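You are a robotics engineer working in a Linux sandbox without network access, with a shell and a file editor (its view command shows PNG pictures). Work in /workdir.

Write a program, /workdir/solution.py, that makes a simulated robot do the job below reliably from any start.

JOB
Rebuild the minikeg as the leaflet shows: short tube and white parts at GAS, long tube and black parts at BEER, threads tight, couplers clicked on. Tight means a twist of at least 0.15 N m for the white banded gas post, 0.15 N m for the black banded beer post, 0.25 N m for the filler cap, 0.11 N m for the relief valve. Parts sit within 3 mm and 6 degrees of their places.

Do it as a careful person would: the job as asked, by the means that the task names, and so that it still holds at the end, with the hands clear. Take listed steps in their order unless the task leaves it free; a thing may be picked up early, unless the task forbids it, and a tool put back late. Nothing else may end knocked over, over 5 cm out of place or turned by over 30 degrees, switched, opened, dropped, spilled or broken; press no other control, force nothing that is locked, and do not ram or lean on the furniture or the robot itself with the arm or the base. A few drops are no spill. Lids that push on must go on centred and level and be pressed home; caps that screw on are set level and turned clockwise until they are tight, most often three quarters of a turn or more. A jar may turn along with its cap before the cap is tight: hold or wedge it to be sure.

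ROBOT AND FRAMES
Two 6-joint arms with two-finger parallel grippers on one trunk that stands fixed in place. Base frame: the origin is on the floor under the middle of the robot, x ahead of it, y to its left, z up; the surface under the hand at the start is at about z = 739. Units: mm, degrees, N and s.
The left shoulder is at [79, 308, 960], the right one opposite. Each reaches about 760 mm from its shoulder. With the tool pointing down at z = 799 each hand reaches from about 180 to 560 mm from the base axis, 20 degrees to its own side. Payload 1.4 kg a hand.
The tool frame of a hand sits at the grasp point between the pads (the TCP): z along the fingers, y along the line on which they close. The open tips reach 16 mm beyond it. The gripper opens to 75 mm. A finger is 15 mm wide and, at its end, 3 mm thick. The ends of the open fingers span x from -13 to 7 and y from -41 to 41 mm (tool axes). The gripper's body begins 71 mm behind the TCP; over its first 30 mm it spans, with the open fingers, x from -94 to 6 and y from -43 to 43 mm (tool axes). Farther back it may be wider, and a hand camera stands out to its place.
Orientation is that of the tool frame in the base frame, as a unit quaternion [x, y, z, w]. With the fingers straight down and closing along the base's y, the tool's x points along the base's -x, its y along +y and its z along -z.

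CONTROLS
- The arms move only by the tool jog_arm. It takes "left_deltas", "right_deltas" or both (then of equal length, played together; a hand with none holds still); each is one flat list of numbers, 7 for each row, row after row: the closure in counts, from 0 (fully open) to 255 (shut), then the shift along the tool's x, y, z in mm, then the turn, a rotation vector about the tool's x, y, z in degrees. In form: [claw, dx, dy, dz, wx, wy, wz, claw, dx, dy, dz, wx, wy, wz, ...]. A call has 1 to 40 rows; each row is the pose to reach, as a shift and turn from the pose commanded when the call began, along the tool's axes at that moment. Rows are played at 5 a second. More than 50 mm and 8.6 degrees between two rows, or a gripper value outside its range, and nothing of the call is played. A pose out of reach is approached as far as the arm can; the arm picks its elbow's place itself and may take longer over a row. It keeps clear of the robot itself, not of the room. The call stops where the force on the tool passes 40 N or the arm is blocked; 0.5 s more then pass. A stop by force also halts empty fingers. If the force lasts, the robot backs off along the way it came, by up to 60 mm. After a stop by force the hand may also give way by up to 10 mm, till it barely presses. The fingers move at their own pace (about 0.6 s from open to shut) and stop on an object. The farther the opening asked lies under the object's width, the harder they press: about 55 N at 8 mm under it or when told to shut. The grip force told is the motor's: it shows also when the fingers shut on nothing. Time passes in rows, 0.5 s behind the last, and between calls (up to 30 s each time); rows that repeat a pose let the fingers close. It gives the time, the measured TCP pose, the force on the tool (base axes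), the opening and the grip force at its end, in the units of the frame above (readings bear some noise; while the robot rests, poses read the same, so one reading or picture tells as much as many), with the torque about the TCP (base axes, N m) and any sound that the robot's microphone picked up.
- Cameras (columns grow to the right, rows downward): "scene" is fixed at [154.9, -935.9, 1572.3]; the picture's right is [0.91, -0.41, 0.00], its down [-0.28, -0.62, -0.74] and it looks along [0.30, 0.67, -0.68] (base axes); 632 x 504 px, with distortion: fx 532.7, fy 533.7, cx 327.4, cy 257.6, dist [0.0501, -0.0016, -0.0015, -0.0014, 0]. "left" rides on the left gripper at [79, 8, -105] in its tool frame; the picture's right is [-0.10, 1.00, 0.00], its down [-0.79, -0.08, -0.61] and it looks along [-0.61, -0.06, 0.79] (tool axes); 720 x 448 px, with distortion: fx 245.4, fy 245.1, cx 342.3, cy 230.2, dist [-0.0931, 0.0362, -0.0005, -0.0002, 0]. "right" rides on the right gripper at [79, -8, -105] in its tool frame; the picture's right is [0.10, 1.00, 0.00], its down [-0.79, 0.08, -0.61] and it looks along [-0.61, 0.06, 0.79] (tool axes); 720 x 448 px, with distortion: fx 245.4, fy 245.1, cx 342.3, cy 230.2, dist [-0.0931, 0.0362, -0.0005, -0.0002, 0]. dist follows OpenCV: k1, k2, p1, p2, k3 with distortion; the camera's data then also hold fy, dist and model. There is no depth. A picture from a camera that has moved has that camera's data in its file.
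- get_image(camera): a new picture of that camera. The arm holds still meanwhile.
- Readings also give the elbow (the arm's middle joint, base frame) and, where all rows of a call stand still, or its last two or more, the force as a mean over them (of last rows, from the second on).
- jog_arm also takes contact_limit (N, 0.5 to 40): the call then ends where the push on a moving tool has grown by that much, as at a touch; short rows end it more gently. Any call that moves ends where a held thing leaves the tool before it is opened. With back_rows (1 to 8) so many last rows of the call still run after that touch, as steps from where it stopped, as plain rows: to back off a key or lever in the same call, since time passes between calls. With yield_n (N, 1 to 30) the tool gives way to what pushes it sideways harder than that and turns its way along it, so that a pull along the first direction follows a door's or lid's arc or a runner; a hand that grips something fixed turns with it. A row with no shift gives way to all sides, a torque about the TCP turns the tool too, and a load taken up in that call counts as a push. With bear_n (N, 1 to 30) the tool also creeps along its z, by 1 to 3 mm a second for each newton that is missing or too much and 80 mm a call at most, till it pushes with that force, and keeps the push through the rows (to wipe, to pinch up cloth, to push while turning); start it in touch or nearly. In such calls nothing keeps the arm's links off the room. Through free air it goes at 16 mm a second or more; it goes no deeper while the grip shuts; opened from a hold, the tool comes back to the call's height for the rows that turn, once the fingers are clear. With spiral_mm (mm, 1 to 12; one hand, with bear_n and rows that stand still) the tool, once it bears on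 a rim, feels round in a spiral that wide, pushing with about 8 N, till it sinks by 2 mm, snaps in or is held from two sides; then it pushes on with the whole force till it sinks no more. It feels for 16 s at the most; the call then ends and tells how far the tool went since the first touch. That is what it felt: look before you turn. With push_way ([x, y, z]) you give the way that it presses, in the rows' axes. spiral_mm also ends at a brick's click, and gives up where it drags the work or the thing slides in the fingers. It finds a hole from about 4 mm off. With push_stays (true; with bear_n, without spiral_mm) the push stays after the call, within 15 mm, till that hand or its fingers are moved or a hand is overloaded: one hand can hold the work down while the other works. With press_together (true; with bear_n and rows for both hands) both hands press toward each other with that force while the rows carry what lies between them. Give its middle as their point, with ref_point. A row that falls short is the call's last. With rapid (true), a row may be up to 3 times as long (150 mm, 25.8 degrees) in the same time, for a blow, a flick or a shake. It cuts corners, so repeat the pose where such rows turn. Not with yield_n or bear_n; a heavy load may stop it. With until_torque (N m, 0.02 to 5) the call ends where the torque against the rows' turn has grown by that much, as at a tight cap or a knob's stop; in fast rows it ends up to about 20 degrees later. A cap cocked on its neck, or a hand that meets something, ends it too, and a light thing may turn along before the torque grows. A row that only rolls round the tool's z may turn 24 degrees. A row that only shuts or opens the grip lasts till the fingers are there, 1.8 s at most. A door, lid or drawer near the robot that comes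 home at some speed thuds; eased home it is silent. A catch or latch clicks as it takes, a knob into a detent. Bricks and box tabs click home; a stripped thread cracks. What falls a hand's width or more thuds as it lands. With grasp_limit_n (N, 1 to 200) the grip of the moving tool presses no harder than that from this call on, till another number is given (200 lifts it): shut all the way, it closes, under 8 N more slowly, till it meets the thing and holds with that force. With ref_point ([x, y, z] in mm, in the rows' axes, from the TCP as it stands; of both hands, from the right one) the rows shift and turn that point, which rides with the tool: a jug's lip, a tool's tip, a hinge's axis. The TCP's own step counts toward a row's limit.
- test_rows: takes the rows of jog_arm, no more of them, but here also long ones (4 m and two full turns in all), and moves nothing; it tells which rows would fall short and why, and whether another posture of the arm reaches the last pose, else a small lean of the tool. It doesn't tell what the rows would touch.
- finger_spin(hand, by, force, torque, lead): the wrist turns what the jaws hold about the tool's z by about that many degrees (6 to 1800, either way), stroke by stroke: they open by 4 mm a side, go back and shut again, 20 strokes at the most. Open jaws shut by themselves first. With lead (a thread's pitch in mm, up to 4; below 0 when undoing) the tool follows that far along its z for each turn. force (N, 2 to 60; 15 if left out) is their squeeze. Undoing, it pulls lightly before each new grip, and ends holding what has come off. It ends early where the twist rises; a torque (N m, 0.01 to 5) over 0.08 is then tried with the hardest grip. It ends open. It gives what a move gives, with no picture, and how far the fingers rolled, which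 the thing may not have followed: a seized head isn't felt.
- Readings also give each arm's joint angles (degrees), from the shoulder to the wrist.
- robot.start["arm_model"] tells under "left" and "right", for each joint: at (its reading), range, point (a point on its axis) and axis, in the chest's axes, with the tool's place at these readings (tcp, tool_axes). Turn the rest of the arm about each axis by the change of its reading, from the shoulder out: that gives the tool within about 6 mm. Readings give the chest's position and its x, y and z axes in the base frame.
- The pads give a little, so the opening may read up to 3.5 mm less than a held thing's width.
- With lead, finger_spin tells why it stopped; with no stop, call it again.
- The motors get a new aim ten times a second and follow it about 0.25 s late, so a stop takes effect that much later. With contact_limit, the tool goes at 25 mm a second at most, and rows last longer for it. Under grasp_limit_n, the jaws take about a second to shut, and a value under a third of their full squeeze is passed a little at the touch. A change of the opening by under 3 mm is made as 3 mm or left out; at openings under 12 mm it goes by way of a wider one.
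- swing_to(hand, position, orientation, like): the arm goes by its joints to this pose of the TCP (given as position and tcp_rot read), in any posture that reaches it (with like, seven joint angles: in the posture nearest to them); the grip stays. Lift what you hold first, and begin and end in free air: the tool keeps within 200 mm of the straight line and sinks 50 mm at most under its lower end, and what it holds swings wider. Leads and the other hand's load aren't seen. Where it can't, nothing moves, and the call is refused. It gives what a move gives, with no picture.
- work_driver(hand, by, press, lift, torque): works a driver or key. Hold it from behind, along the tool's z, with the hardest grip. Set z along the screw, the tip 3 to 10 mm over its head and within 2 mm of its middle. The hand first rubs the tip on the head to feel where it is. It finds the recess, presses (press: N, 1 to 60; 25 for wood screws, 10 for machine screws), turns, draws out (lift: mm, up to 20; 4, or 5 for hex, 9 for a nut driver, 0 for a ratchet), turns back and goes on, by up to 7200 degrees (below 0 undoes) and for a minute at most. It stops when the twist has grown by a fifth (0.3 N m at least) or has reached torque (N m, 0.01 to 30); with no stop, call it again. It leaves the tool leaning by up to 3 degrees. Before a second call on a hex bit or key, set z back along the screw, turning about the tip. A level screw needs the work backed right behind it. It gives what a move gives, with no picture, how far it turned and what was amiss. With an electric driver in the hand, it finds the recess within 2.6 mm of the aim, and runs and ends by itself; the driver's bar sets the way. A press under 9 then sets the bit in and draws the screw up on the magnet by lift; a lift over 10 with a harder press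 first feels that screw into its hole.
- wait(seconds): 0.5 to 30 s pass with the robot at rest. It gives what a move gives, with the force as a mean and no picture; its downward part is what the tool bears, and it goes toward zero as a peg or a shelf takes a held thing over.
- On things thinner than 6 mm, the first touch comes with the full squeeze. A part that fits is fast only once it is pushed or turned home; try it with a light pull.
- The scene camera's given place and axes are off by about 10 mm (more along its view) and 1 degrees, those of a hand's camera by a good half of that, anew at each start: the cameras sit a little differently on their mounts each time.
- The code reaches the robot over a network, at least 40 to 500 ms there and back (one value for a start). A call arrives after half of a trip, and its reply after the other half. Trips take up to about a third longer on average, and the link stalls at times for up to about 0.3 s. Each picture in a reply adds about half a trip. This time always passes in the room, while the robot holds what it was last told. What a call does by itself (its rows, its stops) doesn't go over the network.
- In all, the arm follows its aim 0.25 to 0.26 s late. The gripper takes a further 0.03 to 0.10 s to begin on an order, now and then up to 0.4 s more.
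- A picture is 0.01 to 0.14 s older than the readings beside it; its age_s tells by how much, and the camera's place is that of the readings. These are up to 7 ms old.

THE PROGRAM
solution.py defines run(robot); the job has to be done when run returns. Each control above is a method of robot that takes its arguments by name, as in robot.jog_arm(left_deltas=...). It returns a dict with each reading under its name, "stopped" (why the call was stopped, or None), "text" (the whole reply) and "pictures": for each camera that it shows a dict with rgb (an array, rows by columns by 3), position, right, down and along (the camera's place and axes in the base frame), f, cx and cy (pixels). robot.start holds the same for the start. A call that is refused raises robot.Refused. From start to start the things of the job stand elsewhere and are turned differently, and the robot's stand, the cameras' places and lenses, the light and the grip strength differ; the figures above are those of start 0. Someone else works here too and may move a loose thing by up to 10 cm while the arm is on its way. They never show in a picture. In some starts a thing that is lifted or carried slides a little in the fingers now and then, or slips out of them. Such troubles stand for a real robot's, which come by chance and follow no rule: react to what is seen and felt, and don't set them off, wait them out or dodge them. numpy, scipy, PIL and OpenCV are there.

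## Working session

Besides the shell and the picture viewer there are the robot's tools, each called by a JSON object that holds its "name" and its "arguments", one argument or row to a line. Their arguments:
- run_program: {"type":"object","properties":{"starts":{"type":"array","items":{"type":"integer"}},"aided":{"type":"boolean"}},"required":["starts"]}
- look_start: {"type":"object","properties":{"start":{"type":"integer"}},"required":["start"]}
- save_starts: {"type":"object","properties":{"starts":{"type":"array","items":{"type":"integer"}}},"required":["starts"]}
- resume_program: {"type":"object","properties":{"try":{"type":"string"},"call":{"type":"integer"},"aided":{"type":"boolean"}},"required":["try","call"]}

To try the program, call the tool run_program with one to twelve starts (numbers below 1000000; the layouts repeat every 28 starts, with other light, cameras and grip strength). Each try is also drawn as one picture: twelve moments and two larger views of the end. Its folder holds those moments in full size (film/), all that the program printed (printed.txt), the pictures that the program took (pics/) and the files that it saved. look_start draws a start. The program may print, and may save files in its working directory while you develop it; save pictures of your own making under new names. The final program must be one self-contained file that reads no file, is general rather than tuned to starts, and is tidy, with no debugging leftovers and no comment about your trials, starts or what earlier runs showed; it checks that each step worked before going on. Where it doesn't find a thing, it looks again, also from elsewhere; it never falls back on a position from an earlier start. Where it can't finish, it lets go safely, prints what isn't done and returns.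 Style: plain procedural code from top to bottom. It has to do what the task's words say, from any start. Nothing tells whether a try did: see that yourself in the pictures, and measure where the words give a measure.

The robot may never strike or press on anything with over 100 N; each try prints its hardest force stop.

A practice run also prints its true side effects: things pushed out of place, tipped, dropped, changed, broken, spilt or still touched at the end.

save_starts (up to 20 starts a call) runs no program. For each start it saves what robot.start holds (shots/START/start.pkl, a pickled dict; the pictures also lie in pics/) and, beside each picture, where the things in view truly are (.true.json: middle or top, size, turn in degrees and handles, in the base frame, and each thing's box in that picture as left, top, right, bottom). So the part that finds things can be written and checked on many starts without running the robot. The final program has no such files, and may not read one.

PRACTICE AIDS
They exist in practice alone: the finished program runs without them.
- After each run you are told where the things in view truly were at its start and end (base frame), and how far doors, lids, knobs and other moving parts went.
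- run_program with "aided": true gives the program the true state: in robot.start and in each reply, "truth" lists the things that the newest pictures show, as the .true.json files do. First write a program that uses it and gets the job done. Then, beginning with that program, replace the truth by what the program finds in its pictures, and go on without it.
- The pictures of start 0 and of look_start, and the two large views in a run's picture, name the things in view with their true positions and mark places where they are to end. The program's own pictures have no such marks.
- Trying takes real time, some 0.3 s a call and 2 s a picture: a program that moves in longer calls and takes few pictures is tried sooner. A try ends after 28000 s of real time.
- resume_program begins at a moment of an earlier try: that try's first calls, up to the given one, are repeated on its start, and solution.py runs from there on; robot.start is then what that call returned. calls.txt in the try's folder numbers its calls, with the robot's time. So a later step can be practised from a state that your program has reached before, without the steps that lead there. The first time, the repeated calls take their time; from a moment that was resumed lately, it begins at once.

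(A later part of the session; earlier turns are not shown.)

```bash
cd /workdir && ls -la . src dev && wc -l src/* dev/harness.py && cat src/10_geometry.py src/20_hand.py
```

```text
.:
total 132
drwxr-xr-x 10 agent agent  4096 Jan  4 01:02 .
drwxr-xr-x 22 root  root   4096 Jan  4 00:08 ..
drwxr-xr-x  2 agent agent  4096 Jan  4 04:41 __pycache__
drwxr-xr-x  2 agent agent  4096 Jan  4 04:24 dev
drwxr-xr-x  2 agent agent  4096 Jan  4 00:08 pics
drwxr-xr-x 51 agent agent  4096 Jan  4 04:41 runs
drwxr-xr-x 32 agent agent  4096 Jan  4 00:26 shots
-rw-r--r--  1 agent agent 93318 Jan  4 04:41 solution.py
drwxr-xr-x  2 agent agent  4096 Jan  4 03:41 src
drwxr-xr-x  3 agent agent  4096 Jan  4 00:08 start0
drwxr-xr-x  2 agent agent  4096 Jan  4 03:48 tmp

dev:
total 260
drwxr-xr-x  2 agent agent 4096 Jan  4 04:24 .
drwxr-xr-x 10 agent agent 4096 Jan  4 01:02 ..
-rw-r--r--  1 agent agent 4376 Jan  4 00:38 ba.py
-rw-r--r--  1 agent agent 1911 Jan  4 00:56 c1.py
-rw-r--r--  1 agent agent 2464 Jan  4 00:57 c2.py
-rw-r--r--  1 agent agent  232 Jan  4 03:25 d1.py
-rw-r--r--  1 agent agent 1023 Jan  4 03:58 d10.py
-rw-r--r--  1 agent agent 1258 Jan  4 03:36 d2.py
-rw-r--r--  1 agent agent  663 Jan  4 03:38 d3.py
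-rw-r--r--  1 agent agent 1686 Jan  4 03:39 d4.py
-rw-r--r--  1 agent agent 1614 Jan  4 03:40 d5.py
-rw-r--r--  1 agent agent  864 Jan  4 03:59 d6.py
-rw-r--r--  1 agent agent 1022 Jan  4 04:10 d7.py
-rw-r--r--  1 agent agent  807 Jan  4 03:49 d8.py
-rw-r--r--  1 agent agent  717 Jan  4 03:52 d9.py
-rw-r--r--  1 agent agent  576 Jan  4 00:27 e1.py
-rw-r--r--  1 agent agent 1058 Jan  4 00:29 e2.py
-rw-r--r--  1 agent agent 1057 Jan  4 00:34 e3.py
-rw-r--r--  1 agent agent  583 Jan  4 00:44 e4.py
-rw-r--r--  1 agent agent 1248 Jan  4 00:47 e5.py
-rw-r--r--  1 agent agent  644 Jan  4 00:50 e6.py
-rw-r--r--  1 agent agent 1288 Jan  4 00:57 e7.py
-rw-r--r--  1 agent agent  221 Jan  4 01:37 ed.py
-rw-r--r--  1 agent agent 3903 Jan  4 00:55 f1.py
-rw-r--r--  1 agent agent 1864 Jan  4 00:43 fitk.py
-rw-r--r--  1 agent agent  701 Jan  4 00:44 fr.py
-rw-r--r--  1 agent agent 6935 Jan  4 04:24 harness.py
-rw-r--r--  1 agent agent 2021 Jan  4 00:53 k1.py
-rw-r--r--  1 agent agent 3154 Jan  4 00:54 k2.py
-rw-r--r--  1 agent agent 6036 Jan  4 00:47 lib0.py
-rw-r--r--  1 agent agent  144 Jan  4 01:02 m1.py
-rw-r--r--  1 agent agent  328 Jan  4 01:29 m2.py
-rw-r--r--  1 agent agent  810 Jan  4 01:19 m3.py
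-rw-r--r--  1 agent agent  841 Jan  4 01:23 m4.py
-rw-r--r--  1 agent agent  669 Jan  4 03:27 m5.py
-rw-r--r--  1 agent agent  880 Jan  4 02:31 m6.py
-rw-r--r--  1 agent agent 1468 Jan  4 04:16 m7.py
-rw-r--r--  1 agent agent 1000 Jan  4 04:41 m8.py
-rwxr-xr-x  1 agent agent  149 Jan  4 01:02 mk.sh
-rw-r--r--  1 agent agent 1176 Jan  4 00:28 mont.py
-rw-r--r--  1 agent agent 1063 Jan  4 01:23 n1.py
-rw-r--r--  1 agent agent 3896 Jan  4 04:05 off.py
-rw-r--r--  1 agent agent  722 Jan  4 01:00 p1.py
-rw-r--r--  1 agent agent 2081 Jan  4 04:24 p2.py
-rw-r--r--  1 agent agent  957 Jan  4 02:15 p3.py
-rw-r--r--  1 agent agent 1473 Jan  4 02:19 p4.py
-rw-r--r--  1 agent agent  762 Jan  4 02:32 p5.py
-rw-r--r--  1 agent agent  921 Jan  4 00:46 plot.py
-rw-r--r--  1 agent agent  459 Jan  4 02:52 q.py
-rw-r--r--  1 agent agent  989 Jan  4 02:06 r1.py
-rw-r--r--  1 agent agent  331 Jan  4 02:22 r2.py
-rw-r--r--  1 agent agent  528 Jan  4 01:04 s1.py
-rw-r--r--  1 agent agent 1000 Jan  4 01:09 s2.py
-rw-r--r--  1 agent agent 1933 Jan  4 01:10 s3.py
-rw-r--r--  1 agent agent  710 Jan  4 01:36 t1.py
-rw-r--r--  1 agent agent  645 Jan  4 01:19 v1.py
-rw-r--r--  1 agent agent 1002 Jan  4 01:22 v2.py
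-rw-r--r--  1 agent agent 1061 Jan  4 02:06 v3.py
-rw-r--r--  1 agent agent  666 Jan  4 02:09 v4.py
-rw-r--r--  1 agent agent  895 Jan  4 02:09 v5.py
-rw-r--r--  1 agent agent 1049 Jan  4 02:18 v6.py
-rw-r--r--  1 agent agent  607 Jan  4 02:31 vf.py

src:
total 112
drwxr-xr-x  2 agent agent  4096 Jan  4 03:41 .
drwxr-xr-x 10 agent agent  4096 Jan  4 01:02 ..
-rw-r--r--  1 agent agent  4497 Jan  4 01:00 10_geometry.py
-rw-r--r--  1 agent agent  5233 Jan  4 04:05 20_hand.py
-rw-r--r--  1 agent agent  7467 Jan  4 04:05 30_edges.py
-rw-r--r--  1 agent agent  5350 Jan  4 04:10 35_parts.py
-rw-r--r--  1 agent agent  6959 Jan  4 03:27 40_keg.py
-rw-r--r--  1 agent agent 12773 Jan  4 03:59 50_motion.py
-rw-r--r--  1 agent agent  5838 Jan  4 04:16 60_survey.py
-rw-r--r--  1 agent agent 17591 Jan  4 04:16 65_find.py
-rw-r--r--  1 agent agent 12033 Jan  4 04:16 70_pick.py
-rw-r--r--  1 agent agent  7642 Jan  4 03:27 80_place.py
  151 src/10_geometry.py
   96 src/20_hand.py
  146 src/30_edges.py
  113 src/35_parts.py
  138 src/40_keg.py
  282 src/50_motion.py
  129 src/60_survey.py
  298 src/65_find.py
  252 src/70_pick.py
  159 src/80_place.py
  112 dev/harness.py
 1876 total
import itertools

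import cv2
import numpy as np
from scipy.spatial import ConvexHull
from scipy.spatial.transform import Rotation

HANDS = ("left", "right")
OTHER = {"left": "right", "right": "left"}
MIRROR = {"left": -1, "right": 1}
X, Y, Z = np.eye(3)
RANDOM = np.random.default_rng(0)


# ---------------------------------------------------------------- geometry

def unit(v):
    v = np.asarray(v, float)
    return v / (np.linalg.norm(v, axis=-1, keepdims=True) + 1e-12)


def norm(v):
    return np.linalg.norm(v, axis=-1)


def cos_sin(degrees):
    return np.cos(np.radians(degrees)), np.sin(np.radians(degrees))


def rx(degrees):
    c, s = cos_sin(degrees)
    return np.array([[1, 0, 0], [0, c, -s], [0, s, c]])


def ry(degrees):
    c, s = cos_sin(degrees)
    return np.array([[c, 0, s], [0, 1, 0], [-s, 0, c]])


def rz(degrees):
    c, s = cos_sin(degrees)
    return np.array([[c, -s, 0], [s, c, 0], [0, 0, 1]])


def pose(R=np.eye(3), p=(0, 0, 0)):
    T = np.eye(4)
    T[:3, :3], T[:3, 3] = R, p
    return T


def shift(p):
    return pose(p=p)


def inverse(T):
    return pose(T[:3, :3].T, -T[:3, :3].T @ T[:3, 3])


def apply(T, points):
    return np.asarray(points, float) @ T[:3, :3].T + T[:3, 3]


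def from_step(step):
    """The pose for a shift in mm and a rotation vector in degrees."""
    return pose(cv2.Rodrigues(np.radians(np.asarray(step[3:], float)))[0], step[:3])


def to_step(T):
    return np.r_[T[:3, 3], Rotation.from_matrix(T[:3, :3]).as_rotvec(degrees=True)]


def heading(v):
    return np.degrees(np.arctan2(v[1], v[0]))


def angle(a, b):
    return np.degrees(np.arccos(np.clip(unit(a) @ unit(b), -1, 1)))


def wrap(degrees):
    return (degrees + 180) % 360 - 180


def turn_onto(a, b):
    """The least rotation that takes direction a to direction b."""
    return from_step(np.r_[0, 0, 0, unit(np.cross(a, b)) * angle(a, b)])[:3, :3]


def corners(xs, ys, zs):
    return np.array(list(itertools.product(xs, ys, zs)), float)


# ---------------------------------------------------------------- kinematics

# Joint angles are counted as on the right arm; the left arm is its mirror image.
ARM_BASE = {"left": np.array([60, 300, 960.0]), "right": np.array([60, -300, 960.0])}
SHOULDER, UPPER_ARM, FOREARM, FOREARM_BEND, WRIST = 20.0, 264.0, 252.24, 13.76, 74.0
WRIST_TO_TCP = np.array([44.0, 0.0, 166.4])
JOINT_MIN = np.array([-120, -45, 26, -88, -80, -118.0])
JOINT_MAX = np.array([120, 118, 172, 88, 80, 118.0])
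LINK_WEIGHTS = np.array([14.4, 9.6, 4.6, 3.9, 6.9])


def chain(hand, q):
    """The tool's pose, and a point and the axis of each joint."""
    base = rz(q[0])
    shoulder = ARM_BASE[hand] + base[:, 0] * SHOULDER
    elbow = shoulder + base @ ry(q[1])[:, 2] * UPPER_ARM
    wrist = elbow + base @ ry(q[1] + q[2] - FOREARM_BEND)[:, 2] * FOREARM
    link = base @ ry(q[1] + q[2] + q[3])
    cuff = wrist + link[:, 2] * WRIST
    R = link @ rx(q[4]) @ rz(q[5])
    points = np.array([ARM_BASE[hand], shoulder, elbow, wrist, cuff, cuff])
    axes = np.array([Z, base[:, 1], base[:, 1], base[:, 1], link[:, 0], R[:, 2]])
    return pose(R, cuff + R @ WRIST_TO_TCP), points, axes


def forward(hand, q):
    return chain(hand, q)[0]


def within_limits(q, margin):
    return np.all(q > JOINT_MIN + margin) and np.all(q < JOINT_MAX - margin)


def solve(hand, T):
    """Joint angles for a tool pose, or None if the arm is too short."""
    cuff = T[:3, 3] - T[:3, :3] @ WRIST_TO_TCP - ARM_BASE[hand]
    q1 = heading(cuff)
    R = rz(-q1) @ T[:3, :3]
    pitch = np.degrees(np.arctan2(R[0, 2], R[2, 2])) % 360
    q5 = np.degrees(np.arcsin(np.clip(-R[1, 2], -1, 1)))
    q6 = heading((ry(pitch) @ rx(q5)).T @ R[:, 0])
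    c, s = cos_sin(pitch)
    out, up = np.hypot(*cuff[:2]) - SHOULDER - WRIST * s, cuff[2] - WRIST * c
    cosine = (out ** 2 + up ** 2 - UPPER_ARM ** 2 - FOREARM ** 2) / (2 * UPPER_ARM * FOREARM)
    if abs(cosine) >= 1:
        return None
    bend = np.arccos(cosine)
    q2 = np.degrees(np.arctan2(out, up) - np.arctan2(FOREARM * np.sin(bend), UPPER_ARM + FOREARM * cosine))
    q3 = np.degrees(bend) + FOREARM_BEND
    return np.array([q1, q2, q3, pitch - q2 - q3, q5, q6])


def gravity_torque(hand, q):
    T, points, axes = chain(hand, q)
    middles = np.vstack([(points[1:4] + points[2:5]) / 2, points[4] + np.outer([30, 80], T[:3, 2])])
    arms = middles[None] - points[:, None]
    lever = arms[..., 0] * axes[:, 1:2] - arms[..., 1] * axes[:, 0:1]
    return np.triu(lever, -1) @ LINK_WEIGHTS / 1000


# ---------------------------------------------------------------- the hands and where they truly are

CAMERA_MOUNT = {"left": from_step([78.93, 7.53, -103.81, -28.44, -31.41, 91.75]),
                "right": from_step([78.15, -6.80, -104.14, -30.55, -27.73, 81.10])}
# Sections through a finger in tool axes: z, front x, back x, thickness.
FINGER = np.array([[16.3, 4.3, -10.8, 3.4], [6.3, 4.7, -19.8, 4.9], [-3.7, 5.1, -26.5, 6.2], [-13.7, 5.6, -32.9, 7.9],
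                   [-23.7, 6.0, -39.3, 11.8], [-33.7, 6.4, -45.9, 15.4], [-43.7, 6.8, -53.2, 19.2], [-53.7, 7.2, -70.0, 22.6]])
# An arm's errors, six numbers each: joint offsets, joint sag per N m, the step of its foot, the step of its camera.
ERROR_MEAN = np.array([[0, 0, 0, 2.2, 0, 0], [0, 0.04, 0.1, 0.3, 0.3, 0], [0] * 6, [0] * 6])
ERROR_SPREAD = np.array([[1, 1, 1, 2, 2, 2.5], [0.001, 0.02, 0.08, 0.3, 0.3, 0.001], [3, 3, 3, 0.5, 1, 0.01],
                         [3.5, 3.5, 7.5, 0.45, 0.45, 0.45]])
errors = {hand: ERROR_MEAN.copy() for hand in HANDS}


def tool_at(hand, q, error=None):
    """Where the tool truly is when the motors read q."""
    offset, sag, foot, _ = errors[hand] if error is None else error
    return shift(ARM_BASE[hand]) @ from_step(foot) @ shift(-ARM_BASE[hand]) @ forward(hand, q + offset + sag * gravity_torque(hand, q))


def joints_for(hand, T, margin=6.0):
    """What the motors read when the tool truly is at T, or None if that is out of reach."""
    offset, sag, foot, _ = errors[hand]
    q = solve(hand, shift(ARM_BASE[hand]) @ inverse(from_step(foot)) @ shift(-ARM_BASE[hand]) @ T)
    if q is None or not within_limits(q, margin - 8):
        return None
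    q = q - offset - sag * gravity_torque(hand, q - offset)
    return q if within_limits(q, margin) else None


def mount(hand, error=None):
    return CAMERA_MOUNT[hand] @ from_step((errors[hand] if error is None else error)[3])


def finger_piece(first, last, side):
    return np.vstack([corners((front, back), (0, side * thick), [z]) for z, front, back, thick in FINGER[first:last + 1]])


# Convex pieces of a hand: the side of the finger that they ride on (0: none), and their corners.
HAND_PIECES = [(side, piece) for side in (-1, 1) for piece in
               (finger_piece(0, 3, side), finger_piece(3, 7, side), corners((-94, 8), (0, side * 27), (-71, -53)))]
HAND_PIECES += [(0, corners((-94, 8), (-43, 43), (-101, -60))), (0, corners((-74, -14), (-30, 30), (-200, -101))),
                (0, corners((-14, 76), (-11, 11), (-128, -114))), (0, apply(pose(ry(-38), (87.5, 0, -118)), corners((-11, 11), (-19, 19), (-12, 12))))]
HAND_PLANES = [(side, np.unique(ConvexHull(piece).equations.round(5), axis=0)) for side, piece in HAND_PIECES]


def hand_hulls(tool, gap, margin):
    return [(tool @ shift(Y * side * gap / 2), planes, margin) for side, planes in HAND_PLANES]


def finger_outline(hand, gap):
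    """The fingers' edges as the hand's own camera sees them."""
    rows = [line([7.5, MIRROR[hand] * -10 - 8, -60.2], [7.5, MIRROR[hand] * -10 + 8, -60.2], -1, 1.5)] if gap > 70 else []
    for side in (-1, 1):
        z, front, back, thick = FINGER.T
        outer = np.c_[front, side * (gap / 2 + thick), z]
        inner = np.c_[back, side * (gap / 2 + 1.3) + 0 * z, z]
        rows += [line(a, b, -side) for a, b in zip(outer, outer[1:])]
        rows += [line(a, b, side) for a, b in zip(inner, inner[1:-1]) if gap > 30]
        rows.append(line([front[0], side * (gap / 2 + 1.2) - 0.5, z[0]], [front[0], side * (gap / 2 + 1.2) + 0.5, z[0]], -1, 0.3))
    return np.vstack(rows)


def make_view(name, picture, joints, gaps):
    """A picture together with the arms' state when it was taken."""
    U, _, V = np.linalg.svd(np.c_[picture["right"], picture["down"], picture["along"]])
    view = dict(name=name, rgb=picture["rgb"].astype(np.float32), camera=pose(U @ V, picture["position"]), cylinders=[],
                lens={key: np.asarray(picture[key], float) for key in ("f", "fy", "cx", "cy", "dist")}, q=joints, gap=gaps)
    view["brightness"] = float(np.median(view["rgb"][::8, ::8]))
    return place_view(view)


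def place_view(view, margin=1.0):
    """Puts the view's camera and the hands that block it where the calibration says they were."""
    view["hulls"] = []
    for hand in HANDS:
        tool = tool_at(hand, view["q"][hand])
        if hand == view["name"]:
            view["camera"] = tool @ mount(hand)
            view["hulls"] += hand_hulls(tool, view["gap"][hand], margin / 2)[:-2]
        else:
            view["hulls"] += hand_hulls(tool, view["gap"][hand], margin)
    return view


def read_joints(hand, readings):
    """The motors' angles, sharpened by the tool pose that is read with them."""
    a, sign = readings[hand + "_joint angles"], MIRROR[hand]
    q = np.array([sign * a[0], a[1], a[3], a[4], sign * (a[5] - 90), sign * a[6]])
    T, points, axes = chain(hand, q)
    J = np.r_[np.radians(np.cross(axes, T[:3, 3] - points)).T, axes.T, np.eye(6)]
    turn = Rotation.from_quat(readings[hand + "_tcp_rot"]) * Rotation.from_matrix(T[:3, :3].T)
    miss = np.r_[readings[hand + "_position"] - T[:3, 3], turn.as_rotvec(degrees=True), np.zeros(6)]
    return q + np.linalg.lstsq(J, miss, rcond=None)[0]
```

```bash
cd /workdir && cat src/30_edges.py src/35_parts.py src/40_keg.py
```

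```text
# ---------------------------------------------------------------- fitting outlines to pictures

def project(lens, camera, points):
    """Pixels of points; those behind the camera land far outside the picture."""
    local = (points - camera[:3, 3]) @ camera[:3, :3]
    depth = np.maximum(local[..., 2], 0.01)
    x, y = local[..., 0] / depth, local[..., 1] / depth
    k1, k2, p1, p2 = lens["dist"][:4]
    r = np.minimum(x * x + y * y, 6)
    scale = 1 + k1 * r + k2 * r * r + 2 * p1 * np.clip(y, -3, 3) + 2 * p2 * np.clip(x, -3, 3)
    return np.stack([lens["cx"] + lens["f"] * (x * scale + p2 * r), lens["cy"] + lens["fy"] * (y * scale + p1 * r)], -1)


def pixels(view, points):
    return project(view["lens"], view["camera"], np.asarray(points, float))


def rays(view, uv):
    lens = view["lens"]
    K = np.array([[lens["f"], 0, lens["cx"]], [0, lens["fy"], lens["cy"]], [0, 0, 1]])
    flat = cv2.undistortPointsIter(np.asarray(uv, float).reshape(-1, 1, 2), K, lens["dist"], None, None, (3, 20, 1e-4))
    return unit(np.c_[flat[:, 0], np.ones(len(flat))] @ view["camera"][:3, :3].T)


def in_frame(view, uv, border=4):
    height, width = view["rgb"].shape[:2]
    return (uv.min(-1) > border) & (uv[..., 0] < width - 1 - border) & (uv[..., 1] < height - 1 - border)


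def sample(image, uv, how=cv2.INTER_LINEAR):
    return cv2.remap(image, np.clip(uv, -9, 3000).astype(np.float32), None, how, borderMode=cv2.BORDER_REPLICATE)


def behind_cylinder(points, eye, radius, low, high):
    """Which points an upright cylinder round the origin hides from the eye."""
    way = eye - points
    rise = np.where(np.abs(way[:, 2]) < 1e-6, 1e-6, way[:, 2])
    a, b = (low - points[:, 2]) / rise, (high - points[:, 2]) / rise
    first, last = np.maximum(np.minimum(a, b), 0), np.minimum(np.maximum(a, b), 1)
    nearest = -(points[:, :2] * way[:, :2]).sum(1) / ((way[:, :2] ** 2).sum(1) + 1e-9)
    nearest = np.clip(nearest, first, last)
    return (last > first) & (norm(points[:, :2] + nearest[:, None] * way[:, :2]) < radius)


def behind_hull(points, eye, planes, margin):
    """Which points a convex body, grown by the margin, hides from the eye."""
    outside = points @ planes[:, :3].T + planes[:, 3] - margin
    rate = (eye - points) @ planes[:, :3].T + 1e-9
    crossing = -outside / rate
    return np.where(rate < 0, crossing, 0).max(1, initial=0) < np.where(rate > 0, crossing, 1).min(1, initial=1)


def visible(view, points):
    """Which points the view shows, given the hands and the round bodies that stand in the way."""
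    eye = view["camera"][:3, 3]
    seen = in_frame(view, pixels(view, points))
    for T, planes, margin in view["hulls"]:
        back = inverse(T)
        seen &= ~behind_hull(apply(back, points), apply(back, eye), planes, margin)
    for T, radius, low, high in view["cylinders"]:
        back = inverse(T)
        seen &= ~behind_cylinder(apply(back, points), apply(back, eye), radius, low, high)
    return seen


def circle(radius, centre=(0, 0, 0), contrast=0, spacing=2.5):
    """Outline rows: point, tangent, contrast (1: darker inside, -1: lighter inside, 0: either)."""
    c, s = cos_sin(np.linspace(0, 360, max(8, int(2 * np.pi * radius / spacing)), endpoint=False))
    return np.c_[np.c_[c, s, 0 * c] * radius + centre, -s, c, 0 * c, np.full(len(c), contrast)]


def line(a, b, contrast=0, spacing=2.5):
    a, b = np.asarray(a, float), np.asarray(b, float)
    n = max(1, int(round(norm(b - a) / spacing)))
    return np.c_[a + np.outer((np.arange(n) + 0.5) / n, b - a), np.tile(np.r_[unit(b - a), contrast], (n, 1))]


def moved_rows(T, rows):
    return np.c_[apply(T, rows[:, :3]), rows[:, 3:6] @ T[:3, :3].T, rows[:, 6]]


def find_edges(view, outline, T, moves, offsets):
    """For each visible outline point: how the moves shift it across the outline, and the edges met on that line."""
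    rows = outline(apply(inverse(T), view["camera"][:3, 3]))
    rows = rows[visible(view, apply(T, rows[:, :3]))]
    if not len(rows):
        return np.zeros((0, len(moves))), np.zeros((0, len(offsets)))
    uv = pixels(view, apply(T, rows[:, :3]))
    along = pixels(view, apply(T, rows[:, :3] + 0.05 * rows[:, 3:6])) - uv
    across = unit(np.c_[-along[:, 1], along[:, 0]])
    shifts = [((pixels(view, apply(T @ from_step(move * 0.01), rows[:, :3])) - uv) * across).sum(1) * 100 for move in moves]
    stride = int(round(1 / (offsets[1] - offsets[0])))
    span = np.linspace(offsets[0] - 0.5, offsets[-1] + 0.5, len(offsets) + stride)
    strip = sample(view["rgb"], uv[:, None] + across[:, None] * span[None, :, None], cv2.INTER_CUBIC)
    change = strip[:, stride:] - strip[:, :-stride]
    grey = change.mean(2)
    either = np.hypot(grey, 1.3 * norm(change - grey[..., None]))
    strength = np.where(rows[:, 6:] == 0, either, np.maximum(grey * rows[:, 6:], 0))
    peaks = np.zeros_like(strength)
    middle = strength[:, 1:-1]
    peaks[:, 1:-1] = middle * ((middle > strength[:, :-2]) & (middle >= strength[:, 2:]))
    return np.array(shifts).T, peaks ** 2 / (peaks ** 2 + (2 + 0.04 * min(view["brightness"], np.median(strip))) ** 2)


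def fit_outline(views, outline, T, moves, reaches, tries=1500):
    """Moves the pose T till its outline lies on edges in the views.

    Each row of moves is one standard deviation of a freedom, in the axes of T; reaches are search widths in pixels.
    Gives the pose, the share of the outline that found an edge, the number of points seen, and the information matrix.
    """
    moves = np.asarray(moves, float)
    x = np.zeros(len(moves))
    for reach in reaches:
        offsets = np.arange(-reach, reach + 0.01, 0.25 if reach <= 4 else 0.5)
        found = [find_edges(view, outline, T @ from_step(x @ moves), moves, offsets) for view in views]
        J, edges = np.vstack([f[0] for f in found]), np.vstack([f[1] for f in found])
        if len(J) < 8:
            return dict(pose=T, match=0.0, points=len(J), information=np.zeros((len(x), len(x))), moved=x)
        index = np.arange(len(J))
        pairs = (J[:, :, None] * J[:, None, :]).reshape(len(J), -1)

        def columns(steps):
            return np.clip(np.rint((steps @ J.T + reach) / (offsets[1] - offsets[0])), 0, len(offsets) - 1).astype(int)

        def merit(steps):
            return np.log(density + 0.25)[index, columns(steps)].sum(1) - ((steps + x) ** 2).sum(1)

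        spread = np.linalg.inv(np.eye(len(x)) + J.T @ J / len(J) * len(x) * 4 / reach ** 2)
        steps = RANDOM.normal(size=(tries if reach > 2 else 1, len(x))) @ np.linalg.cholesky(spread).T
        steps[0] = 0
        for width in (max(reach / 6, 0.8), max(reach / 12, 0.55)):
            kernel = np.exp(-0.5 * ((offsets[:, None] - offsets) / width) ** 2)
            density = edges @ kernel
            target = (edges * offsets) @ kernel / (density + 1e-9)
            steps = steps[np.argsort(-merit(steps))[:24]]
            for _ in range(6):
                at = columns(steps)
                weight = (density / (density + 0.25))[index, at] / (2 * width ** 2)
                H = (weight @ pairs).reshape(-1, len(x), len(x))
                steps = np.linalg.solve(H + np.eye(len(x)), ((weight * target[index, at]) @ J - x)[..., None])[..., 0]
        best = np.argmax(merit(steps))
        x = x + steps[best]
    match = np.minimum(density[index, columns(steps[best])], 1).mean()
    return dict(pose=T @ from_step(x @ moves), match=match, points=len(J), information=H[best], moved=x)


# ---------------------------------------------------------------- the parts' shapes

BENCH, STEEL, WHITE, BLACK, RED, BLUE, BRASS = range(7)


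def tube_profile(length):
    return [(0, 3, STEEL), (0, 3.8, STEEL), (length - 2, 3.8, STEEL), (length - 2, 7, STEEL), (length, 7, STEEL), (length, 3.2, BLACK)]


def post_profile(colour):
    return [(0, 10, STEEL), (0, 12.9, STEEL), (19, 12.9, STEEL), (19, 11, colour), (25, 11, colour), (25, 9, STEEL),
            (39.5, 9, STEEL), (41, 7.5, STEEL), (41, 3.5, BLACK)]


def coupler_profile(colour):
    return [(0, 10, colour), (0, 14.7, colour), (12, 14.7, colour), (12, 13, colour), (33, 13, colour), (39, 8, colour),
            (39, 5, STEEL), (43, 5, STEEL), (43, 3.5, STEEL), (60, 3.3, STEEL), (60, 2, BLACK)]


# Each part is turned round its z axis and mounted with z up. Rows: z, radius, and the material from there to the next row.
PROFILES = {kind: np.array(rows, float) for kind, rows in {
    "short tube": tube_profile(52), "long tube": tube_profile(130),
    "poppet": [(0, 0, STEEL), (0.4, 2, STEEL), (6, 2, STEEL), (6, 5.5, STEEL), (8.2, 5.4, STEEL), (20.2, 5, RED), (21.5, 5.6, RED),
               (22.8, 3.1, STEEL), (25.5, 3.1, STEEL), (27, 2, STEEL)],
    "gas post": post_profile(WHITE), "beer post": post_profile(BLACK),
    "ring": [(0, 22, RED), (0, 27.1, RED), (8, 27.1, RED), (8, 22, RED), (0, 22, BENCH)],
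    "cap": [(0, 22, STEEL), (0, 26.8, STEEL), (22, 26.8, STEEL), (26, 26, STEEL), (28, 24, STEEL), (28, 5, BLACK)],
    "valve": [(0, 0, BRASS), (0.5, 3.9, BRASS), (8, 3.9, BRASS), (8, 10.4, BRASS), (23, 10.4, BRASS), (23, 8.1, BLUE), (29.5, 8.1, BLUE), (32, 5.5, BLUE)],
    "gas coupler": coupler_profile(WHITE), "beer coupler": coupler_profile(BLACK)}.items()}
# The tilt at which each part lies on its side, and the parts that can safely be stood on end.
LYING_TILT = {"short tube": 86.5, "long tube": 88.5, "poppet": 90, "gas post": 90, "beer post": 90, "valve": 90, "gas coupler": 94, "beer coupler": 94}
STEADY = ("gas post", "beer post", "ring", "cap", "gas coupler", "beer coupler")


def kind_of(name):
    return "poppet" if "poppet" in name else name


def length_of(kind):
    return PROFILES[kind][:, 0].max()


def radius_of(kind):
    return PROFILES[kind][:, 1].max()


def middle_of(kind, T):
    return apply(T, Z * length_of(kind) / 2)


def bounds(kind, T):
    return T @ shift(Z * length_of(kind) / 2), (radius_of(kind), length_of(kind) / 2)


def skin(kind, spacing):
    """Rows of point, outward normal, area and material all over the part's surface."""
    rows, profile = [], PROFILES[kind]
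    if kind != "ring":
        profile = np.vstack([(0, 0, BLACK), profile, profile[-1] * [1, 0, 1]])
    for (z0, r0, material), (z1, r1, _) in zip(profile, profile[1:]):
        length = np.hypot(z1 - z0, r1 - r0)
        count = int(np.ceil(length / spacing))
        for share in (np.arange(count) + 0.5) / max(count, 1):
            r, out = r0 + share * (r1 - r0), circle(1, spacing=spacing / max(r0, r1))[:, :3]
            area = np.full(len(out), length / count * 2 * np.pi * r / len(out))
            rows.append(np.c_[out * r + Z * (z0 + share * (z1 - z0)), unit(out * (z1 - z0) + Z * (r0 - r1)), area, 0 * area + material])
    return np.vstack(rows)


SKINS = {kind: skin(kind, 1.5 + radius_of(kind) / 6) for kind in PROFILES}


def balls_of(kind, T):
    points = apply(T, skin(kind, 7)[:, :3])
    return np.c_[points, np.ones(len(points))]


def self_hidden(kind, points, eye):
    """Which of these points on the part its own body hides from the eye."""
    z, r, _ = PROFILES[kind].T
    way = eye - points + 1e-9
    share = np.c_[(z - points[:, 2:]) / way[:, 2:], -(points[:, :2] * way[:, :2]).sum(1) / (way[:, :2] ** 2).sum(1)]
    passing = norm(points[:, None, :2] + share[..., None] * way[:, None, :2])
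    solid = np.c_[np.tile(r, (len(points), 1)), np.interp(points[:, 2] + share[:, -1] * way[:, 2], z[:z.argmax() + 1], r[:z.argmax() + 1], 0, 0)]
    return ((share > 1e-6) & (passing < solid - 0.3) & (passing > (r[0] + 0.3 if kind == "ring" else -1))).any(1)


def part_outline(kind):
    """Gives the function that tells the part's outline as seen from an eye in its own frame."""
    z, r, _ = PROFILES[kind].T
    normals = unit(np.c_[np.diff(z), -np.diff(r)])
    spacing = 1.0 + radius_of(kind) / 20
    rims = [circle(radius, Z * height, 0, spacing) for height, radius in zip(z, r)]

    def outline(eye):
        def facing(points, k):
            way = eye - points
            return normals[k, 0] * (unit(points[:, :2]) * way[:, :2]).sum(1) + normals[k, 1] * way[:, 2] > 0

        rows = []
        for k, rim in enumerate(rims):
            sides = [facing(rim[:, :3], j) for j in (k - 1, k) if 0 <= j < len(normals)]
            if r[k] > 0:
                rows.append(rim[np.any(sides, axis=0)])
        for k, (out, up) in enumerate(normals):
            cosine = (r[k] - up * (eye[2] - z[k]) / max(out, 1e-6)) / (norm(eye[:2]) + 1e-6)
            for side in (-1, 1) if out > 0.1 and abs(cosine) < 1 else ():
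                way = rz(heading(eye) + side * np.degrees(np.arccos(cosine)))[:, 0]
                rows.append(line(way * r[k] + Z * z[k], way * r[k + 1] + Z * z[k + 1], 0, spacing))
        rows = np.vstack(rows)
        return rows[~self_hidden(kind, rows[:, :3], eye)]
    return outline

# ---------------------------------------------------------------- the keg, and calibration against it

# The keg's frame lies in the middle of its lid.
GAS, BEER, NECK = np.array([-48.0, -28, 0]), np.array([48.0, -28, 0]), np.array([0, 36.0, 0])
KEG_RADIUS, LID_HEIGHT, STUB_HEIGHT, NECK_HEIGHT = 85.0, 129.0, 15.0, 23.0
# Each fitted part is listed with its kind, its place and the height of its lower end.
keg = dict(pose=None, fitted=[])
sightings = []


def fitted_at(place):
    return [(kind, height) for kind, spot, height in keg["fitted"] if np.array_equal(spot, place)]


def keg_cylinders(T):
    """Upright cylinders that fill the keg and what is fitted to it: pose, radius, lower and upper end."""
    cylinders = []
    for place, radius, top in ((GAS, 8.6, STUB_HEIGHT), (BEER, 8.6, STUB_HEIGHT), (NECK, 22.0, NECK_HEIGHT)):
        steps = [(r, height + z) for kind, height in fitted_at(place) for z, r, _ in PROFILES[kind]]
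        reached = 0
        for radius, top in sorted(steps + [(radius, top - 2.5)], reverse=True):
            if top > reached + 3:
                cylinders.append((T @ shift(place), radius, 0, top))
                reached = top
    return cylinders + [(T, KEG_RADIUS, -LID_HEIGHT, -1)]


def keg_outline(eye):
    rows = [circle(KEG_RADIUS, Z * 1.6, 0, 4)]
    for port, contrast in ((GAS, -1), (BEER, 1)):
        rows += [circle(19, port, contrast), circle(13.5, port, -contrast)]
        if not fitted_at(port):
            rows.append(circle(4.1, port + Z * 12.8, 1))
    rows.append(circle(17.7, NECK + Z * 22, 1))
    for kind, place, height in keg["fitted"]:
        if kind == "cap" or "post" in kind:
            rows.append(moved_rows(shift(place + Z * height), part_outline(kind)(eye - place - Z * height)[::2]))
    rows = np.vstack(rows)
    for T, radius, low, high in keg_cylinders(np.eye(4)):
        rows = rows[~behind_cylinder(rows[:, :3] - T[:3, 3], eye - T[:3, 3], radius - 0.4, low, high - 0.2)]
    return rows


def fit_keg(view, T, spread, reaches, screens=()):
    """The keg's pose as this view alone shows it."""
    fit = fit_outline([dict(view, cylinders=screens)], keg_outline, T, np.diag(spread), reaches)
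    fit["information"] = fit["information"] / np.outer(spread, spread)
    return fit


def top_view(view, image, xs, ys, z):
    """The image laid onto a level plane, and where the view shows that plane."""
    grid = np.stack(np.broadcast_arrays(xs[:, None], ys[None], z), -1)
    uv = pixels(view, grid)
    return sample(image, uv), in_frame(view, uv)


def ring_mean(image, inner, outer):
    r = np.hypot(*np.mgrid[-int(outer):int(outer) + 1, -int(outer):int(outer) + 1])
    kernel = ((r >= inner) & (r <= outer)).astype(np.float32)
    return cv2.filter2D(image, -1, kernel / kernel.sum())


def search_keg(view, lid):
    """Looks for the lid's black ring, white ring and dark neck anywhere on the bench."""
    cell = 2.0
    xs, ys = np.arange(100, 720, cell), np.arange(-450, 400, cell)
    grey = np.log(view["rgb"].mean(2) + 15)
    flat, shown = top_view(view, grey, xs, ys, lid)
    high, _ = top_view(view, grey, xs, ys, lid + 22)
    ring, around = ring_mean(flat, 7, 9.2), ring_mean(flat, 10.5, 13)
    rough = np.sqrt(np.maximum(ring_mean(flat ** 2, 10.5, 13) - around ** 2 + ring_mean(flat ** 2, 7, 9.2) - ring ** 2, 0))
    contrast = (ring - around) / (rough + 0.05)
    hole = ring_mean(high, 11, 16) - ring_mean(high, 0, 7)
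    maps = [cv2.dilate(np.clip(m, 0, 1.5) * shown, np.ones((7, 7))) for m in (contrast, -contrast, hole)]
    guesses = []
    for yaw in range(0, 360, 6):
        total = sum(np.roll(m, -np.rint(rz(yaw) @ port / cell)[:2].astype(int), (0, 1)) for m, port in zip(maps, (GAS, BEER, NECK)))
        total = cv2.blur(total, (5, 5))
        i, j = np.unravel_index(total.argmax(), total.shape)
        guesses.append((total[i, j], yaw, xs[i], ys[j]))
    fits = [fit_keg(view, pose(rz(yaw), (x, y, lid)), [20, 20, 20, 5, 5, 5], (14, 7, 3)) for _, yaw, x, y in sorted(guesses)[-3:]]
    return max(fits, key=lambda fit: fit["match"] * min(fit["points"], 200))


def keg_seen(fit):
    return fit["match"] > 0.55 and fit["points"] > 110


def note_keg(view, fit):
    """Keeps the keg's pose in the camera as a measurement, loosened by the play in the joints."""
    spread = np.linalg.inv(fit["information"] + 1e-4 * np.eye(6)) + np.diag(np.array([0.5, 0.5, 0.5, 0.12, 0.12, 0.12]) ** 2)
    sightings.append(dict(hand=view["name"], q=view["q"][view["name"]], seen=inverse(view["camera"]) @ fit["pose"],
                          weight=np.linalg.cholesky(np.linalg.inv(spread)).T))


def note_fingers(view):
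    """Measures the camera's place on its mount by the fingers' outline."""
    hand = view["name"]
    nominal, spread = CAMERA_MOUNT[hand], ERROR_SPREAD[3]
    rows = finger_outline(hand, view["gap"][hand])
    rows = np.c_[apply(inverse(nominal), rows[:, :3]), rows[:, 3:6] @ nominal[:3, :3], rows[:, 6]]
    alone = dict(view, camera=np.eye(4), hulls=[], cylinders=[])
    fits = [fit_outline([alone], lambda eye: rows, np.eye(4), np.diag(spread), (30, 10, 4, 2)) for _ in range(3)]
    fit = max(fits, key=lambda fit: fit["match"])
    if fit["match"] > 0.5:
        information = fit["information"] / np.outer(spread, spread) / 4
        sightings.append(dict(hand=hand, q=None, seen=fit["pose"], weight=np.linalg.cholesky(information + 1e-6 * np.eye(6)).T))


def calibrate():
    """Finds both arms' errors and the keg's place from all sightings so far."""
    def miss(sighting, values):
        hand, error, place = sighting["hand"], values[:24].reshape(4, 6), values[24:]
        if sighting["q"] is None:
            expected = inverse(from_step(error[3]))
        else:
            expected = inverse(tool_at(hand, sighting["q"], error) @ mount(hand, error)) @ pose(rz(place[3]), place[:3])
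        return sighting["weight"] @ to_step(inverse(sighting["seen"]) @ expected)

    x = np.r_[errors["left"].ravel(), errors["right"].ravel(), keg["pose"][:3, 3], heading(keg["pose"][:3, 0])]
    prior = np.r_[np.tile(ERROR_SPREAD.ravel(), 2), np.full(4, 1e3)] ** -2.0
    for turn in range(5):
        H, slope = np.diag(prior), prior * (x - np.r_[np.tile(ERROR_MEAN.ravel(), 2), x[48:]])
        for sighting in sightings:
            used = np.r_[24 * HANDS.index(sighting["hand"]) + np.arange(24), 48:52]
            r = miss(sighting, x[used])
            if "J" not in sighting or norm(x[used] - sighting["at"]) > 3:
                sighting["at"] = x[used]
                sighting["J"] = np.array([miss(sighting, x[used] + d) - r for d in 1e-3 * np.eye(28)]).T * 1e3
            trust = 1 / (1 + r @ r / 20) if turn else 1.0
            H[np.ix_(used, used)] += trust * sighting["J"].T @ sighting["J"]
            slope[used] += trust * sighting["J"].T @ r
        x = x - np.linalg.solve(H, slope)
    errors["left"], errors["right"] = x[:48].reshape(2, 4, 6)
    keg["pose"] = pose(rz(x[51]), x[48:51])
```

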